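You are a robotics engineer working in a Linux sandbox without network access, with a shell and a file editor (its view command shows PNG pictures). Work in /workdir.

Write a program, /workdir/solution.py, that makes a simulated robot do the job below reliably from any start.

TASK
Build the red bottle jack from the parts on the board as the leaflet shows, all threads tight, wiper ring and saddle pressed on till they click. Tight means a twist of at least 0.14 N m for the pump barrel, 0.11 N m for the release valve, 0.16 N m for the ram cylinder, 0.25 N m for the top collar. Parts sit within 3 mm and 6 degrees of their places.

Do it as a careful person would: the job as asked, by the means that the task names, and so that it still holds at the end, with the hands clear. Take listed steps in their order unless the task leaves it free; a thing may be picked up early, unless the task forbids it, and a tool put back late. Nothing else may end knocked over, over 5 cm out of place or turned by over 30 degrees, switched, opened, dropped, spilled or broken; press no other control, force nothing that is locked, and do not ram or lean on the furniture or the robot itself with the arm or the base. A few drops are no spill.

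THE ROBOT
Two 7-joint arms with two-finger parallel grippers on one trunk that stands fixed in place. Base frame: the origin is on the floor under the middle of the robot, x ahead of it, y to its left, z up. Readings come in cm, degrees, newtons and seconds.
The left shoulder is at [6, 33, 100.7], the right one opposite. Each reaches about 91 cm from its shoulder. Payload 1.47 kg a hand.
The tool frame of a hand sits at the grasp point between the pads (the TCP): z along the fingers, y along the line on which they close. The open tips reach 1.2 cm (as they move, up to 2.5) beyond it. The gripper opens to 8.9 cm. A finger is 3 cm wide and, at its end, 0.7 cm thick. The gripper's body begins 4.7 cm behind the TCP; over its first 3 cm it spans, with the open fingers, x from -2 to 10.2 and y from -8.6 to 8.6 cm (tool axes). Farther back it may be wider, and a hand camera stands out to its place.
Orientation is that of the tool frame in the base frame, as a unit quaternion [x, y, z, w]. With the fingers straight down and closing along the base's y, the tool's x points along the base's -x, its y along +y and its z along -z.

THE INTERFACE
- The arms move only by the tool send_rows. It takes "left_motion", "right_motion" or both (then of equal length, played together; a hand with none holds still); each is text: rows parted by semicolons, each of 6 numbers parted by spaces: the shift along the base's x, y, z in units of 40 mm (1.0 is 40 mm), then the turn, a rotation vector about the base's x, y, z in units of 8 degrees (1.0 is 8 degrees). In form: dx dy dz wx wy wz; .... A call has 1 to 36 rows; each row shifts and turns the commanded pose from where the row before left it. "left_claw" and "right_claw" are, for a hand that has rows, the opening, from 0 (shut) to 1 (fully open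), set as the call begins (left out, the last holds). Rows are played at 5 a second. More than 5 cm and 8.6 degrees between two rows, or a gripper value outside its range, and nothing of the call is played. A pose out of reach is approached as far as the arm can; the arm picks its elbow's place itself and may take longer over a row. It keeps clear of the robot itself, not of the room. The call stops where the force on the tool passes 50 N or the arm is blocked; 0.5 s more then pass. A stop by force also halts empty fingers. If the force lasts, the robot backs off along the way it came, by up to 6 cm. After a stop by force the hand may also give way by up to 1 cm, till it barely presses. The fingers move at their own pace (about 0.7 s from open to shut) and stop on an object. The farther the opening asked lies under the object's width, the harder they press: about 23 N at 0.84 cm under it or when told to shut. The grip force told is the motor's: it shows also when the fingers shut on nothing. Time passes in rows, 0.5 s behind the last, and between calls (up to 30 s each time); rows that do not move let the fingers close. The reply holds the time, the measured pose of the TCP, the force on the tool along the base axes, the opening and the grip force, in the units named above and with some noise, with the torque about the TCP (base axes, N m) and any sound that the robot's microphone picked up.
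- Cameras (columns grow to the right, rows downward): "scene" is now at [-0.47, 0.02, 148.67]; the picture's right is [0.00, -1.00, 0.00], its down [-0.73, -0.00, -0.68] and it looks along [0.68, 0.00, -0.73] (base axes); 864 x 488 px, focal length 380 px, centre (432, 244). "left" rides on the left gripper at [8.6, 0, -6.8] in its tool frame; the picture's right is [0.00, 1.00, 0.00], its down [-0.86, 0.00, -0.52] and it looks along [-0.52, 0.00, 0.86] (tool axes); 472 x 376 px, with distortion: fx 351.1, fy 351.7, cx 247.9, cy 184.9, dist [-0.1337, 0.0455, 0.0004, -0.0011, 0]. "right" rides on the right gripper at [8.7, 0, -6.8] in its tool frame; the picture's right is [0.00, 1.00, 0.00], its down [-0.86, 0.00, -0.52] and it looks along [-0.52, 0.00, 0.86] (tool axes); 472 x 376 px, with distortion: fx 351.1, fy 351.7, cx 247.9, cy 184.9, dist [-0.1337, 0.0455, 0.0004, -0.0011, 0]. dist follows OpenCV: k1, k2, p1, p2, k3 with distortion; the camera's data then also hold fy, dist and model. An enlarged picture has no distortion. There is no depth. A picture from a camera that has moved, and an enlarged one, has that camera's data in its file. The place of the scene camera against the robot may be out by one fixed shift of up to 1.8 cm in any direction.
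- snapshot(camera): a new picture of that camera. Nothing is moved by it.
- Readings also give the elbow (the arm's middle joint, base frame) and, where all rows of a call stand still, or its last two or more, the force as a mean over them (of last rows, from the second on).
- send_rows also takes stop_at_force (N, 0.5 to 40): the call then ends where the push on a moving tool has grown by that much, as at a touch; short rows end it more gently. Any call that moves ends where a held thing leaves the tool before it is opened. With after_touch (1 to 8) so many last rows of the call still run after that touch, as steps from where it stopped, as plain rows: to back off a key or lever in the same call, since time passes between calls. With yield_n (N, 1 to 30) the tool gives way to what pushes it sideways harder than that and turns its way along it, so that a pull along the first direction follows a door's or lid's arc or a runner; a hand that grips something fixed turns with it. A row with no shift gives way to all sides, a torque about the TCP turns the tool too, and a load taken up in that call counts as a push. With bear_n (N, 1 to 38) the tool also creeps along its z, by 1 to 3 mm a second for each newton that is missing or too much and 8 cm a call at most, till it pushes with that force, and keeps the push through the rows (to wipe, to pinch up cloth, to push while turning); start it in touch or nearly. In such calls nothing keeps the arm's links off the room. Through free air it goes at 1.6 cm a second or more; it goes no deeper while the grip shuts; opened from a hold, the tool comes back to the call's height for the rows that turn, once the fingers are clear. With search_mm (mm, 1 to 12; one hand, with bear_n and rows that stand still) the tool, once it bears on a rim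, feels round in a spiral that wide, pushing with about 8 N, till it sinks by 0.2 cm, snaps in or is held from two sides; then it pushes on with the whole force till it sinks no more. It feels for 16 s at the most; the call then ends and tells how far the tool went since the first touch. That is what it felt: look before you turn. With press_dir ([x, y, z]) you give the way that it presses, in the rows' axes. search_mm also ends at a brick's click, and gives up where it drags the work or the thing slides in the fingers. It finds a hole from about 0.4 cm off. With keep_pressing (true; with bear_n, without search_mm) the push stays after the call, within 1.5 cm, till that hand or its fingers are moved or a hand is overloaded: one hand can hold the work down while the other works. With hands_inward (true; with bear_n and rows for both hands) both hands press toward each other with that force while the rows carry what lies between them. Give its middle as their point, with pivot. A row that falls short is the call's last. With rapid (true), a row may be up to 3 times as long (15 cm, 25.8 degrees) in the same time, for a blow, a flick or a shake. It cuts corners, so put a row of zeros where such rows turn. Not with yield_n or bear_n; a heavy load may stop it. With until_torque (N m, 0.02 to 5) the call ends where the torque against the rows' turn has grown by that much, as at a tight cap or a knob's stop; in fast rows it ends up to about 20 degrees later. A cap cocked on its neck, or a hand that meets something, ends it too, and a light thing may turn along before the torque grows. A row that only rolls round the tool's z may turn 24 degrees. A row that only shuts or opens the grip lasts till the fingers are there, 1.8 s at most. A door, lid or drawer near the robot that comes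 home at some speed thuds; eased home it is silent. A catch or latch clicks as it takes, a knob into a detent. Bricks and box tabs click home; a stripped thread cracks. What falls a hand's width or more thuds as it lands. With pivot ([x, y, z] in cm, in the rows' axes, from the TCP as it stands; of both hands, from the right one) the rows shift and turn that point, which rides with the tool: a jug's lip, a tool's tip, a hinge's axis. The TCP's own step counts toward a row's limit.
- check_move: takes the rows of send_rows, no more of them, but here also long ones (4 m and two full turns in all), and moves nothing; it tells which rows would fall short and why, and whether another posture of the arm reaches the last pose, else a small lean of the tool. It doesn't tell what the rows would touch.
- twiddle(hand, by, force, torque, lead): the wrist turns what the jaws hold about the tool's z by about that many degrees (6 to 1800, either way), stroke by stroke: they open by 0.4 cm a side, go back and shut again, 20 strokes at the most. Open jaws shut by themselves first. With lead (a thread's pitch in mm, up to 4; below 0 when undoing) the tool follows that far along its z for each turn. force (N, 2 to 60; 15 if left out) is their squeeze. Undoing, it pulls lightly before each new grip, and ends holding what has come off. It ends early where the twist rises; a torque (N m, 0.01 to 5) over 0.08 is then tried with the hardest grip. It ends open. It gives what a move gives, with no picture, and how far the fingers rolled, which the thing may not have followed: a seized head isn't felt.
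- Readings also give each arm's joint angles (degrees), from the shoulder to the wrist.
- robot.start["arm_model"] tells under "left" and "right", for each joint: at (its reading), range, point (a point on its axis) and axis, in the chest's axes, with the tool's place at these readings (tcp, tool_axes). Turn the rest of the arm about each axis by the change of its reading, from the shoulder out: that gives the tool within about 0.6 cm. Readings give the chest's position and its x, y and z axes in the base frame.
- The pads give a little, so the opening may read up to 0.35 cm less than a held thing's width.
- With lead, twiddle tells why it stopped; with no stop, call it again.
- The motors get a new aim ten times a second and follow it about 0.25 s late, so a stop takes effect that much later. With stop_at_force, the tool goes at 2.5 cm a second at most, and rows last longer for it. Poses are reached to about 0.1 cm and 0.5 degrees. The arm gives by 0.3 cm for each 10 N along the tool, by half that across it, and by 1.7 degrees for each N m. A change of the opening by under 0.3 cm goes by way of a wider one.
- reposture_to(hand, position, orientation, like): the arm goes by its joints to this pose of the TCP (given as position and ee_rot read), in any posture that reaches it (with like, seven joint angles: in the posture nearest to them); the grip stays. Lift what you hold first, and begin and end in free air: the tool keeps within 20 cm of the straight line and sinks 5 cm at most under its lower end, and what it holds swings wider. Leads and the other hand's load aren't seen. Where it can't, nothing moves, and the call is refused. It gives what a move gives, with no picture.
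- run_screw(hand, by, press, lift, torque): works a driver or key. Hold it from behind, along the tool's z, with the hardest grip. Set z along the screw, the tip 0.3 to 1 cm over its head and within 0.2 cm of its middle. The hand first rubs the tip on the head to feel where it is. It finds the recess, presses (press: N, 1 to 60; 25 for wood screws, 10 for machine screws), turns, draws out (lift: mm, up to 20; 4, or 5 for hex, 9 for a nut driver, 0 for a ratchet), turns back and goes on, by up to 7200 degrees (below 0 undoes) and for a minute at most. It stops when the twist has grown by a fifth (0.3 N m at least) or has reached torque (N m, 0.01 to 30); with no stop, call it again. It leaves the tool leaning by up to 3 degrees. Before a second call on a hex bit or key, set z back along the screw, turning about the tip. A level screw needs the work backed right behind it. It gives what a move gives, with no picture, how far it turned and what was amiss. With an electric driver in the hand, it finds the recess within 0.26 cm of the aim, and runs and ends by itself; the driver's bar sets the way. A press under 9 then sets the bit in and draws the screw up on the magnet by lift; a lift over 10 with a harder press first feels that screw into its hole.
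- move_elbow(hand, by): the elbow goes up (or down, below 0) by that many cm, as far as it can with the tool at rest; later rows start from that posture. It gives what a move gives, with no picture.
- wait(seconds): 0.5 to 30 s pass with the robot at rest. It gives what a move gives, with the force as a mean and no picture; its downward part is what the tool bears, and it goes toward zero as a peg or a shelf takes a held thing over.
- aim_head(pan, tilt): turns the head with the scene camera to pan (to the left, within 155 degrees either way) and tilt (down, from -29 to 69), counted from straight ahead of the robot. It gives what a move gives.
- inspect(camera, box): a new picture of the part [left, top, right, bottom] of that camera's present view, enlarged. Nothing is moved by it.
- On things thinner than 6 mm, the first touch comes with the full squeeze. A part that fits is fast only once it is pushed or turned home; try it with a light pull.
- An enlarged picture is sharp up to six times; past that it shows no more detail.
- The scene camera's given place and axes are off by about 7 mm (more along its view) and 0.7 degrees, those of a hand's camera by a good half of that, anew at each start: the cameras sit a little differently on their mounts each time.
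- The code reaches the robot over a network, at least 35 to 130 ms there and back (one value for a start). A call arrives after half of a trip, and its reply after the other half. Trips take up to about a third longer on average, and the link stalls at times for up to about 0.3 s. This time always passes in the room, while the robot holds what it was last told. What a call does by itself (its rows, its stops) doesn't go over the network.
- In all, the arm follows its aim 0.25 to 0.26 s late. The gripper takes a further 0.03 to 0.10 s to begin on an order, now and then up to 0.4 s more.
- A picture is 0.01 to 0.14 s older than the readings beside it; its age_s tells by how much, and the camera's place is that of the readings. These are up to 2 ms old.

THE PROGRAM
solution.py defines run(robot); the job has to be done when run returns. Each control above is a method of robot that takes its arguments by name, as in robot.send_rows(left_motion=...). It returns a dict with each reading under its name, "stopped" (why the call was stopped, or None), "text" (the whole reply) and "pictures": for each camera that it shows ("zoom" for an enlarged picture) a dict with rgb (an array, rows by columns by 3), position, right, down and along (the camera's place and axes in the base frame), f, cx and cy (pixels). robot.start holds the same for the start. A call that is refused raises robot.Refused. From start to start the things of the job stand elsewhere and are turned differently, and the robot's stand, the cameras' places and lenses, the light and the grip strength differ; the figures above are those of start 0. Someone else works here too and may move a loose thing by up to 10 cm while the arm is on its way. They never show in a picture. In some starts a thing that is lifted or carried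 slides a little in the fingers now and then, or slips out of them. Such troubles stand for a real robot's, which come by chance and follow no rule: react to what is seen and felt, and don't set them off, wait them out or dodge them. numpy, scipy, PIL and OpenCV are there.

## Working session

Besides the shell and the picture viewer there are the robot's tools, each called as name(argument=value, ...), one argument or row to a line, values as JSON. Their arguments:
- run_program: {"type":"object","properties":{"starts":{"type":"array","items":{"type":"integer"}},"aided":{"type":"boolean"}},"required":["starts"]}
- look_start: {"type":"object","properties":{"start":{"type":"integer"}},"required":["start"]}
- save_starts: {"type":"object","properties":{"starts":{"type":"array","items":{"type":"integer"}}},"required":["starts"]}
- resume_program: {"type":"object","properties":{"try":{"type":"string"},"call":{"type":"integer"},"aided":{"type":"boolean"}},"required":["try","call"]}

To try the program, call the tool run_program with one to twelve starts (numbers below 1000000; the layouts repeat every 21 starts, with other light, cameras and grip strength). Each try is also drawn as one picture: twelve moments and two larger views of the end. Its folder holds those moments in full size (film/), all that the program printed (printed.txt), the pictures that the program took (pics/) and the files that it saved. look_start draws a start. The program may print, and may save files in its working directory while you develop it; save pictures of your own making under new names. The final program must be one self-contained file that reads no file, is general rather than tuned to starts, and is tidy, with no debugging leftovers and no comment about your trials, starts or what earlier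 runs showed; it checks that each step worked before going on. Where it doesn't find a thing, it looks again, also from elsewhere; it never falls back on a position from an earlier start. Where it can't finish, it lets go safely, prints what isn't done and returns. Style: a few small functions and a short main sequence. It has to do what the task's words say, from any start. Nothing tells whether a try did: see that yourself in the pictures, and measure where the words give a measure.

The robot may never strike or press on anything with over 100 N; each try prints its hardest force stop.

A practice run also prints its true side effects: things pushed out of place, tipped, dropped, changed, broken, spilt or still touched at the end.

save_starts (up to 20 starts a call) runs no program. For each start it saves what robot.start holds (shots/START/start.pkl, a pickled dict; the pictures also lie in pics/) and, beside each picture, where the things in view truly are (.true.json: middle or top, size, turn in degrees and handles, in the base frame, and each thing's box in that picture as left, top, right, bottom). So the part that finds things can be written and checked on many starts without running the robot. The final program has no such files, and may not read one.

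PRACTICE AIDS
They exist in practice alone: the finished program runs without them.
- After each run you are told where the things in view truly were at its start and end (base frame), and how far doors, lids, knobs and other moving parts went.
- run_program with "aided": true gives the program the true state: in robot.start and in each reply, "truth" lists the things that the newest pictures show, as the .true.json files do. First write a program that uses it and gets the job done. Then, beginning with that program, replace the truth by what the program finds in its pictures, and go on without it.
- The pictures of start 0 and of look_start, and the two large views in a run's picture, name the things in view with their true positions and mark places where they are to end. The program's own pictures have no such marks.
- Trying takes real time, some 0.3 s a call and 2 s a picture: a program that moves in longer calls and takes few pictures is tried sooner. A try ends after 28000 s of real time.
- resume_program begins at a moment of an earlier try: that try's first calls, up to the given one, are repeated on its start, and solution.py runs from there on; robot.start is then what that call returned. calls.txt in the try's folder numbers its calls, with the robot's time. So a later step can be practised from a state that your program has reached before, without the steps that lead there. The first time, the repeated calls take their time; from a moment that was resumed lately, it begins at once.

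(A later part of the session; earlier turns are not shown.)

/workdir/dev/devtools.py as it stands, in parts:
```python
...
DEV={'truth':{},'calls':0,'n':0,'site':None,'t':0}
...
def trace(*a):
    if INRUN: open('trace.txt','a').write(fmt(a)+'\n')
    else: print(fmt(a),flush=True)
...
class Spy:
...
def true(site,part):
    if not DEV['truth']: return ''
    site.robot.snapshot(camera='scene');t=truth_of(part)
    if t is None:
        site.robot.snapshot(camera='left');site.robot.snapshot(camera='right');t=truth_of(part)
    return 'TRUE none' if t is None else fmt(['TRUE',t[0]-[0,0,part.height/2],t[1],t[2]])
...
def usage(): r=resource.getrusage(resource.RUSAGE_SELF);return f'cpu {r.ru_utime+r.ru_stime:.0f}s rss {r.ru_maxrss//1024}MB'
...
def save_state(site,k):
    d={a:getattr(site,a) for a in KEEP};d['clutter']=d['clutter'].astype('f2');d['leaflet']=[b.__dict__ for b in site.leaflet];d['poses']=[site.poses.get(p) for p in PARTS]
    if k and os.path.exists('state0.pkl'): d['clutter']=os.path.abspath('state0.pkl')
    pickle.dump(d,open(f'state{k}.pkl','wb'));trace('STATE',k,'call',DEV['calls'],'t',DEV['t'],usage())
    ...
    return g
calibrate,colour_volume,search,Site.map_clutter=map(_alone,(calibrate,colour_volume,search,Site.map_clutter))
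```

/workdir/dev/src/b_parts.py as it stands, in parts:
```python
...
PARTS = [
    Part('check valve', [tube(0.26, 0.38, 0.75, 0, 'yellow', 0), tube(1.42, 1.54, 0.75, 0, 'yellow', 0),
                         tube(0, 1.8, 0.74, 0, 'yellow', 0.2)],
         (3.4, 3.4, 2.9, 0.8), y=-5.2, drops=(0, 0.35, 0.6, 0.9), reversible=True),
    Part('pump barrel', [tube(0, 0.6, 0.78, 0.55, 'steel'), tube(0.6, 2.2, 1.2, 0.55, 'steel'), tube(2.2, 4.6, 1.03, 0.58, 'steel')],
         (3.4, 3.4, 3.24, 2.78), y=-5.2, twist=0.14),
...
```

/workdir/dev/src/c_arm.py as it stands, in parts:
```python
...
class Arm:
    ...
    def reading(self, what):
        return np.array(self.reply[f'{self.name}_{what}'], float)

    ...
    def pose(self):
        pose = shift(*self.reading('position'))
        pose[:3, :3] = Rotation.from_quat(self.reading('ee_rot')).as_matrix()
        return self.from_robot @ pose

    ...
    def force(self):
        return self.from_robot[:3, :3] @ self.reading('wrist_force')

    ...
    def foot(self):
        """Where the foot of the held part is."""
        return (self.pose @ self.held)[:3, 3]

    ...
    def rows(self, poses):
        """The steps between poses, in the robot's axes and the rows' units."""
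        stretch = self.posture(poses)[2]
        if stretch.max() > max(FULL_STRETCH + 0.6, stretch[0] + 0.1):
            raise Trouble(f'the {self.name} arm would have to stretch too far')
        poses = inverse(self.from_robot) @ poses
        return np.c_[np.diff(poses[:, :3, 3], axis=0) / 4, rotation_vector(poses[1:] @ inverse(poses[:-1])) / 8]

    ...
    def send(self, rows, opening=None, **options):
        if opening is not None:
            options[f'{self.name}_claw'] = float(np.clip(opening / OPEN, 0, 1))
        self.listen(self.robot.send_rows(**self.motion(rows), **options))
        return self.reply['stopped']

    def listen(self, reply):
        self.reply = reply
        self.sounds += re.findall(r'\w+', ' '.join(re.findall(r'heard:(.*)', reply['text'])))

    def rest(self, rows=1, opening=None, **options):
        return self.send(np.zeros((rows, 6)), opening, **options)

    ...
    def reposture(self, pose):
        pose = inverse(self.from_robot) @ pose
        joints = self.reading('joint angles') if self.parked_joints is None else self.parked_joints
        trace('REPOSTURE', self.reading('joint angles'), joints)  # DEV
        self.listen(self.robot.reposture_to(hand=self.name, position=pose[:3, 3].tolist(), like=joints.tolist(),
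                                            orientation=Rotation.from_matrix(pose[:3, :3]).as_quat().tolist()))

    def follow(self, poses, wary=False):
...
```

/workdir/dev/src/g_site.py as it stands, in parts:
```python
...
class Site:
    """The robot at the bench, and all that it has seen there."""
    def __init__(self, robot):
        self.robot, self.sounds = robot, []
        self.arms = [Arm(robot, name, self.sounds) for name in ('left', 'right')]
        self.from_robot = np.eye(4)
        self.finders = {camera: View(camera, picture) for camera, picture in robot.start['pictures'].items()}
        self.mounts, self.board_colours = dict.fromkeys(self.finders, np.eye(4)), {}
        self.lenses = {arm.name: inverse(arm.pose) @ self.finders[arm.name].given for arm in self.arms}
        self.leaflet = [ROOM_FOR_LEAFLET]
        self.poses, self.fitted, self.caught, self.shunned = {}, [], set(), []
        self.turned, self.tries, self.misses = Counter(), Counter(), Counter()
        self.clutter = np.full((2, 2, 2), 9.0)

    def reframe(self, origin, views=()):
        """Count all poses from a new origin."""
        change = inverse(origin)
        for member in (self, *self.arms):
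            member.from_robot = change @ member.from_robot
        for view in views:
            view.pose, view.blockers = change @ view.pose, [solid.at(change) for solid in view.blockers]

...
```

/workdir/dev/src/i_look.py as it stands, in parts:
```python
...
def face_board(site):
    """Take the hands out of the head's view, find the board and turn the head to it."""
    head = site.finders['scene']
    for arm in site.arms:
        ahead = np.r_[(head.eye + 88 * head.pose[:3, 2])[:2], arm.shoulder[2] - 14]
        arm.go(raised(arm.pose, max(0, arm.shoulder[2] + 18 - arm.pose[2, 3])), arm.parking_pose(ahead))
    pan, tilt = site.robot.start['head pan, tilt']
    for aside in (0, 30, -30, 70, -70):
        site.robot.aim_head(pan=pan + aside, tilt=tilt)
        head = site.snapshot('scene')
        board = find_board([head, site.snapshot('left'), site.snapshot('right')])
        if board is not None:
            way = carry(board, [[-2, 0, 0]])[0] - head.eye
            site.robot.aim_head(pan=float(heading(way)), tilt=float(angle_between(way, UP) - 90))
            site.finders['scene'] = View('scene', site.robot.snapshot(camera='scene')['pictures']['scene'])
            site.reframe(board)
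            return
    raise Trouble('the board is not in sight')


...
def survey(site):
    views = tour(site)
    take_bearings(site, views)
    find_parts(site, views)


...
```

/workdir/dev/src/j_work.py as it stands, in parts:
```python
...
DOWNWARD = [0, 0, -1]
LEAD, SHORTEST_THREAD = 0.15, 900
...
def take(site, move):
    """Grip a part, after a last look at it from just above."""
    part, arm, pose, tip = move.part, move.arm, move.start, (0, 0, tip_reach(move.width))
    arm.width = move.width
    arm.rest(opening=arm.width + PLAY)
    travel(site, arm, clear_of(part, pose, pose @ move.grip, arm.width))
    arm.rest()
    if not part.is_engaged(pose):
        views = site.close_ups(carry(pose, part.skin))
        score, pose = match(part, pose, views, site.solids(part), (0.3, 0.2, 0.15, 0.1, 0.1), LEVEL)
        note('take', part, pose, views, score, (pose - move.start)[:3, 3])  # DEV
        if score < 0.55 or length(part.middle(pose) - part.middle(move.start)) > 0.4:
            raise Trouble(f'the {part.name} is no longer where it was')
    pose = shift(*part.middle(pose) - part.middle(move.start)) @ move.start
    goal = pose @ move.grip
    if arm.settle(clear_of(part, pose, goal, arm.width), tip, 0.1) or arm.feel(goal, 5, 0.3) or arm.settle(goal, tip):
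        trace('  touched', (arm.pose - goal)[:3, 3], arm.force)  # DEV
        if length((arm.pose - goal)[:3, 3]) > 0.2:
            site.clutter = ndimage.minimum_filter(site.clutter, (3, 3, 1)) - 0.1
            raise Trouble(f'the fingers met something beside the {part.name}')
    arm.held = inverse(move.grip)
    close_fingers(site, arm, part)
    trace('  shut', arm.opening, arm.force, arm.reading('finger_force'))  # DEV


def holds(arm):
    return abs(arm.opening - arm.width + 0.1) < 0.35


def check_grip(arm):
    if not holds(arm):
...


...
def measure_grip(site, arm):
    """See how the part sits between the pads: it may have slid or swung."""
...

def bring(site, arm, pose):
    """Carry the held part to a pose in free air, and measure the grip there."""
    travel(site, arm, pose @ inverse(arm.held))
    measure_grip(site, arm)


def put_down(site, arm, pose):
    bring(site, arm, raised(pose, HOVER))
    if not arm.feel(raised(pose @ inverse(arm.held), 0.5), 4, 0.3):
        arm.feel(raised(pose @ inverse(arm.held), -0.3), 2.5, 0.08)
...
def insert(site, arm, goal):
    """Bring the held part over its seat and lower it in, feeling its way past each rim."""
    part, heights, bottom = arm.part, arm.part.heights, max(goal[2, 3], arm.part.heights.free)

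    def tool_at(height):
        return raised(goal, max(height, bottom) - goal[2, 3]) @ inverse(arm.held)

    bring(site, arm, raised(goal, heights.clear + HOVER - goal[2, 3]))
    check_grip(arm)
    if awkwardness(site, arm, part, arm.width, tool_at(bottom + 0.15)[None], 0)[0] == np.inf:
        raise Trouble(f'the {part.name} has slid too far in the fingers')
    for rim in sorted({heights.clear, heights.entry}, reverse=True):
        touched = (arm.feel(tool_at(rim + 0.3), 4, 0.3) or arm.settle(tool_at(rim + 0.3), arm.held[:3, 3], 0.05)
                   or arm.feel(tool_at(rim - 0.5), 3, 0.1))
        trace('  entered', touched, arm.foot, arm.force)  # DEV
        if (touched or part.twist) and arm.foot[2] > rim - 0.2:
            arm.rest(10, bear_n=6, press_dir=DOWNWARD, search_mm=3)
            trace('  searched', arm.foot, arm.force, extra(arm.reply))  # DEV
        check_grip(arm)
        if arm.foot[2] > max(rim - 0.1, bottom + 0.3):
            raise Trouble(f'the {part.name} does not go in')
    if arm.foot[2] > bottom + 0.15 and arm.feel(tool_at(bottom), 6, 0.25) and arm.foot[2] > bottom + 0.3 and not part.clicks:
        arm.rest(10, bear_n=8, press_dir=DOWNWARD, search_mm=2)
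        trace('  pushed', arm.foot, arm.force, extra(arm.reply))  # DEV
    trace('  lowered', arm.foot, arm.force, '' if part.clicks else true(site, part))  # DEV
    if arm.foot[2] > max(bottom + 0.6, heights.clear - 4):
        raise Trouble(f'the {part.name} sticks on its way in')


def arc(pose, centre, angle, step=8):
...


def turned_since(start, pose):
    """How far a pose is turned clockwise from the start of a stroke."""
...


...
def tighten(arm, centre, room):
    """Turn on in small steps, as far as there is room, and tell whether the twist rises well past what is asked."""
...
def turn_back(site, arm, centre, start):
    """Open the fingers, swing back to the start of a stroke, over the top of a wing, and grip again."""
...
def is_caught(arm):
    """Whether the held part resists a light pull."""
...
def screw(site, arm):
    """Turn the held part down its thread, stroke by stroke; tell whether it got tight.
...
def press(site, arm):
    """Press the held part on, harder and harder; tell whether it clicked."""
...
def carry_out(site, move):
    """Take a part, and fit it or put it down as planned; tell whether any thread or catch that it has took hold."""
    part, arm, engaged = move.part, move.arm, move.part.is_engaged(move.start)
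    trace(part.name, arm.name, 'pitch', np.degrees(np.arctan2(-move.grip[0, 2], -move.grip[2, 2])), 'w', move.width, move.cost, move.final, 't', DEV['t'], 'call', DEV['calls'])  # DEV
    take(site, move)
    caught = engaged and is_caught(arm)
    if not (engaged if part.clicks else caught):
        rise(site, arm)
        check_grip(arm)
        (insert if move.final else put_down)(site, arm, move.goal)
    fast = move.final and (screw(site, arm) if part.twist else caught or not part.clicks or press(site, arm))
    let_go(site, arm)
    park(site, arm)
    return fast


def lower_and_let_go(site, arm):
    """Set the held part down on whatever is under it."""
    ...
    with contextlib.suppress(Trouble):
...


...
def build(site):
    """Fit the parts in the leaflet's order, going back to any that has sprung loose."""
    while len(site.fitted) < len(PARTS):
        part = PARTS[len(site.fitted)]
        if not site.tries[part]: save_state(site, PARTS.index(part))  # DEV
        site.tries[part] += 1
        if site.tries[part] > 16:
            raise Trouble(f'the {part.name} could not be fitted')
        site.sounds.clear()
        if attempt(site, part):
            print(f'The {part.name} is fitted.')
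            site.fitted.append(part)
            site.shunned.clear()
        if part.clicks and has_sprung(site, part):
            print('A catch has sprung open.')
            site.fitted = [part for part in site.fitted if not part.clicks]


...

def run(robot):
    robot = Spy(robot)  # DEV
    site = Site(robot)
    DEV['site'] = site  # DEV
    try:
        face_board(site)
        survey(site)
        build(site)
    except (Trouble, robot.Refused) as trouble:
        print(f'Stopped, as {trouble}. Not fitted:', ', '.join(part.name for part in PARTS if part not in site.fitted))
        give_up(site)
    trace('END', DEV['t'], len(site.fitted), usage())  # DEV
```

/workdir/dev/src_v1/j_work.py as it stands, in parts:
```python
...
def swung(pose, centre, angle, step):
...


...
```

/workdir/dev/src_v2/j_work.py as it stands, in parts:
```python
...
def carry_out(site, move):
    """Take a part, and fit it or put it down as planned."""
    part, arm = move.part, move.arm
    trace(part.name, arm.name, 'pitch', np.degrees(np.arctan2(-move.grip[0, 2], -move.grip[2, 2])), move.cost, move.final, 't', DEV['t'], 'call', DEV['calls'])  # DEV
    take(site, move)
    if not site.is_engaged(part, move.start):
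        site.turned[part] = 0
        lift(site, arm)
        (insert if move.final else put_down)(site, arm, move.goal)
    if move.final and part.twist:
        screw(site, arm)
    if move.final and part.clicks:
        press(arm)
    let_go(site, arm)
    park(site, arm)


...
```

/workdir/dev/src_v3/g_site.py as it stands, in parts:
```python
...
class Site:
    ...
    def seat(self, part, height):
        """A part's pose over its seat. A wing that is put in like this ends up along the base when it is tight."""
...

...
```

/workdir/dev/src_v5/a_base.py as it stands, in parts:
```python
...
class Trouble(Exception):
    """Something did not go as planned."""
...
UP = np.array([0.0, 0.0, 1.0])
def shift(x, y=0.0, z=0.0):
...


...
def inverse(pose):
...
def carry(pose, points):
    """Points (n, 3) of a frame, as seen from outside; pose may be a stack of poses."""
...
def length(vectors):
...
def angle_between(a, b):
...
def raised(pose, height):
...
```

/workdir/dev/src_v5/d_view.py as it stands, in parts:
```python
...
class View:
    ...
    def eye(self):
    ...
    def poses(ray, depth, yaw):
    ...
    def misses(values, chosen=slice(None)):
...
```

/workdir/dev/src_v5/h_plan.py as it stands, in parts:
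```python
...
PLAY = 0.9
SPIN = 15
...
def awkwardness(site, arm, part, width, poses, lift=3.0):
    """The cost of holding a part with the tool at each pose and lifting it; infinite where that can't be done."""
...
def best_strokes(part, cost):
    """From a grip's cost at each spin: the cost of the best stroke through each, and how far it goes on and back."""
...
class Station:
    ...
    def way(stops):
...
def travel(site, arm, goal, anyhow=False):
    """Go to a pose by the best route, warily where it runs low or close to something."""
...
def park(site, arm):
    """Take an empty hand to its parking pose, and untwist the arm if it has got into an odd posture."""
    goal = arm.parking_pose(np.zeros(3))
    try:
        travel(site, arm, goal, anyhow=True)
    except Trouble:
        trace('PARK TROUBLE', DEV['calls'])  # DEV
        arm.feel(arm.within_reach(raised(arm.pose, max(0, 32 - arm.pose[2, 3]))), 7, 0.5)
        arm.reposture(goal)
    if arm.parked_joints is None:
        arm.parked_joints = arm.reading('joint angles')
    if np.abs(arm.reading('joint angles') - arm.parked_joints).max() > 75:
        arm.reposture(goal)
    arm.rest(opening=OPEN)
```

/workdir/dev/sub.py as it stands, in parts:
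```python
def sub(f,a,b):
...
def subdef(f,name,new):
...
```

```bash
cd /workdir/dev; cat > t.py <<'EOF'
from sub import *
J='src/j_work.py'
subdef(J,'screw','''def screw(site, arm, only_start):
    """Turn the held part down its thread, stroke by stroke, or only till the thread has it; tell whether it got tight.

    A weak grip cannot keep up the twist at rest. Then it has to be reached in motion, stroke after stroke."""
    part, centre, stalls = arm.part, arm.part.seat(0)[:3, 3], 0
    centred = shift(*(centre - arm.foot)[:2]) @ arm.pose
    lowest = raised(swung(centred, centre, np.arange(0, 360, SPIN)), part.heights.seated - arm.foot[2])
    on, back = best_strokes(part, awkwardness(site, arm, part, arm.width, lowest, 0.5).clip(max=20))[1][0]
    for count, stroke in enumerate([on] + [on + back] * (2000 // (on + back))):
        before = arm.pose
        stopped = arm.send(arm.rows(arc(before, centre, -stroke)), bear_n=6, press_dir=DOWNWARD, until_torque=part.twist)
        gained = turned_since(before, arm.pose)
        site.turned[part] += gained
        stalls = stalls + 1 if stopped and gained < 45 else 0
        trace('  stroke', stroke, site.turned[part], bool(stopped), arm.foot, arm.opening, arm.force, true(site, part) if stopped or count == 0 else '')  # DEV
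        check_grip(arm)
        if stopped and (tighten(arm, centre, stroke - gained) or stalls > 2):
            if site.turned[part] > SHORTEST_THREAD:
                return True
            site.shunned.append(arm.pose)
            raise Trouble(f'the {part.name} binds before the end of its thread')
        if count == 0 and not is_caught(arm):
            site.misses[part] += 1
            return False
        site.caught.add(part)
        if only_start:
            return False
        turn_back(site, arm, centre, swung(centred, centre, back))
    raise Trouble(f'the fingers slide round the {part.name}')
''')
subdef(J,'close_fingers','''def ease(arm):
    """Give way to a sideways push, which could shift the board or cock a part."""
    for _ in range(4):
        if length(arm.force[:2]) > 3.5:
            trace('   ease', arm.force)  # DEV
            arm.send(arm.rows(shift(*np.outer(arm.force[:2], (0, 0.015))) @ arm.pose))


def close_fingers(site, arm, part):
    arm.rest(opening=0)
    if not holds(arm):
        arm.rest(2, opening=max(arm.width, arm.opening) + PLAY)
        raise Trouble(f'the fingers did not close on the {part.name}')
    arm.part = part
    del site.poses[part]
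    ease(arm)
''')
subdef(J,'bring','''def bring(site, arm, pose):
    """Carry the held part to a pose in free air and measure the grip there; go again if the part has swung far aside."""
    for _ in range(3):
        travel(site, arm, pose @ inverse(arm.held))
        measure_grip(site, arm)
        if length(carry(arm.pose @ arm.held - pose, arm.part.ends)[:, :2]).max() < 1.2:
            return
    raise Trouble(f'the {arm.part.name} swings in the fingers')
''')
sub(J,"""        if (touched or part.twist) and arm.foot[2] > rim - 0.2:
""","""        if (touched or part.twist) and rim - 0.2 < arm.foot[2] < rim + 0.7:
""")
sub(J,"""        raise Trouble(f'the {part.name} sticks on its way in')
""","""        raise Trouble(f'the {part.name} sticks on its way in')
    ease(arm)
""")
sub(J,"""    fast = move.final and (screw(site, arm) if part.twist else caught or not part.clicks or press(site, arm))
""","""    if move.final and part.twist:
        poor_grip = angle_between(arm.pose[:3, 2], -UP) > 35 or length((move.grip @ arm.held)[:3, 3]) > 0.3
        fast = screw(site, arm, only_start=poor_grip and not caught)
    else:
        fast = move.final and (caught or not part.clicks or press(site, arm))
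""")
sub(J,"""    while len(site.fitted) < len(PARTS):
        part = PARTS[len(site.fitted)]
        if not site.tries[part]: save_state(site, PARTS.index(part))  # DEV
        site.tries[part] += 1
        if site.tries[part] > 16:
""","""    tries = Counter()
    while len(site.fitted) < len(PARTS):
        part = PARTS[len(site.fitted)]
        if not tries[part]: save_state(site, PARTS.index(part))  # DEV
        tries[part] += 1
        if tries[part] > 9:
""")
sub('src/g_site.py',"self.turned, self.tries, self.misses = Counter(), Counter(), Counter()","self.turned, self.misses = Counter(), Counter()")
sub('src/g_site.py',"        self.from_robot = np.eye(4)\n","        self.from_robot, self.faces_board = np.eye(4), False\n")
sub('src/i_look.py',"            site.reframe(board)\n","            site.reframe(board)\n            site.faces_board = True\n")
subdef(J,'give_up','''def stand_back(site):
    """Lower whatever is still held till it touches, let it go, and take the hands away."""
    for arm in site.arms:
        with contextlib.suppress(Trouble, site.robot.Refused):
            if arm.part:
                lower_and_let_go(site, arm)
            if site.faces_board:
                park(site, arm)
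''')
subdef(J,'run','''def run(robot):
    robot = Spy(robot)  # DEV
    site = Site(robot)
    DEV['site'] = site  # DEV
    for _ in range(3):
        try:
            if not site.faces_board:
                face_board(site)
            survey(site)
            build(site)
            print('The jack is built.')
            trace('END', DEV['t'], len(site.fitted), usage())  # DEV
            return
        except (Trouble, robot.Refused) as trouble:
            print(f'Held up, as {trouble}.')
            trace('HELD UP', traceback.format_exc())  # DEV
            stand_back(site)
            site.shunned.clear()
    print('Not fitted:', ', '.join(part.name for part in PARTS if part not in site.fitted))
''')
sub('src/c_arm.py','''        pose = inverse(self.from_robot) @ pose
        joints = self.reading('joint angles') if self.parked_joints is None else self.parked_joints
        trace('REPOSTURE', self.reading('joint angles'), joints)  # DEV
        self.listen(self.robot.reposture_to(hand=self.name, position=pose[:3, 3].tolist(), like=joints.tolist(),
                                            orientation=Rotation.from_matrix(pose[:3, :3]).as_quat().tolist()))
''','''        """Go by the joints to a pose or a little above it, in the posture of the first parking; tell whether there was a way."""
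        joints = self.reading('joint angles') if self.parked_joints is None else self.parked_joints
        for goal in inverse(self.from_robot) @ raised(pose, np.arange(0, 3, 0.5)):
            trace('REPOSTURE', self.reading('joint angles'), joints)  # DEV
            with contextlib.suppress(self.robot.Refused):
                self.listen(self.robot.reposture_to(hand=self.name, position=goal[:3, 3].tolist(), like=joints.tolist(),
                                                    orientation=Rotation.from_matrix(goal[:3, :3]).as_quat().tolist()))
                return True
        return False
''')
sub('src/h_plan.py',"""7, 0.5)
        arm.reposture(goal)
""","""7, 0.5)
        if not arm.reposture(goal):
            raise
""")
EOF
python t.py; sed -i 's/calibrate,colour_volume,search,Site.map_clutter=map(_alone,(calibrate,colour_volume,search,Site.map_clutter))/calibrate,colour_volume,search,plan,Site.map_clutter=map(_alone,(calibrate,colour_volume,search,plan,Site.map_clutter))/' devtools.py; grep -n "give_up\|site.tries" src/*.py; grep -B3 -A4 TROUBLE ../runs/032_start226/trace.txt | cut -c1-160; grep -A16 "STATE 3 " ../runs/032_start234/trace.txt | tail -3| cut -c1-150;  grep -h -B1 tighten ../runs/032_start240/trace.txt | cut -c1-130
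```

```text
 #34 still slr 1.18 tilt 0.0 ERR [-0.01 -0.02 0.04] 0
ram cylinder right pitch -20.0 w 3.0 3.29 True t 934.8 call 660
 ROUTE 33.87 52
TROUBLE the right arm finds no way to its goal call 661
 board check 0.65 [-0.02 -0. ] -0.05
 #35 still slr 1.17 tilt 0.0 ERR [-0.02 -0.01 0.06] 0
ram cylinder right pitch -30.0 w 3.0 3.61 True t 945.6 call 673
 #36 take slr 1.15 [ 0. -0.02 0. ] tilt 0.0 ERR [-0. -0.03 0.04] 0
 stroke 180 1080.4 True [0. 5.37 0.78] 0.68 [ 0.3 -0.3 0.3] TRUE [-0. 5.25 0.85] 0 -91.0
 tighten [0.1] [ 0.9 -0.1 -0.3]
 stroke 180 1084.37 True [0.02 5.2 0.78] 0.66 [-0.7 -0.5 -0.7] TRUE [-0. 5.25 0.85] 0 -96.0
 stroke 105 1309.77 True [-0.05 -5.21 2.69] 2.03 [-1. 0.2 1. ] TRUE [ 0. -5.28 2.8 ] 0 35.0
 tighten [ 0.17 0.16 0.16 0.13 0.12 0.06 0.07 0.02 -0.02 -0.01 0.09 0.24] [-2.6 2.6 -0.7]
--
 stroke 180 1065.15 True [-0.02 5.19 0.87] 0.68 [-0.3 1. -0.1] TRUE [0. 5.22 0.85] 0 103.0
 tighten [0.11 0.1 0.13 0.14 0.14 0.16 0.18] [-0.6 0.5 0.3]
--
 stroke 135 1098.04 True [0.03 0. 1.87] 2.89 [0.6 0.7 1.2] TRUE [0. 0.02 2. ] 0 -169.0
 tighten [0.19 0.22 0.26] [-0.4 0.4 0. ]
--
 stroke 135 1475.87 True [ 0.06 -0.01 11.85] 5.5 [-0. 1.8 0.2] TRUE [ 0. 0.02 12.15] 0 -24.0
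 tighten [0.31 0.38] [ 0.1 -0.4 0.6]
```

```bash
cd /workdir/dev; sed -i 's/or stalls > 2)/or stalls > 1)/' src/j_work.py; ./build.sh dev; cat > memwatch.sh <<'EOF'
#!/bin/bash
for i in $(seq 1 1500); do echo $(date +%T) $(free -m | awk '/Mem/{print $7}'); sleep 4; done > /tmp/mem.log
EOF
chmod +x memwatch.sh; nohup setsid ./memwatch.sh >/dev/null 2>&1 &
```

```text
1856 ../solution.py
```

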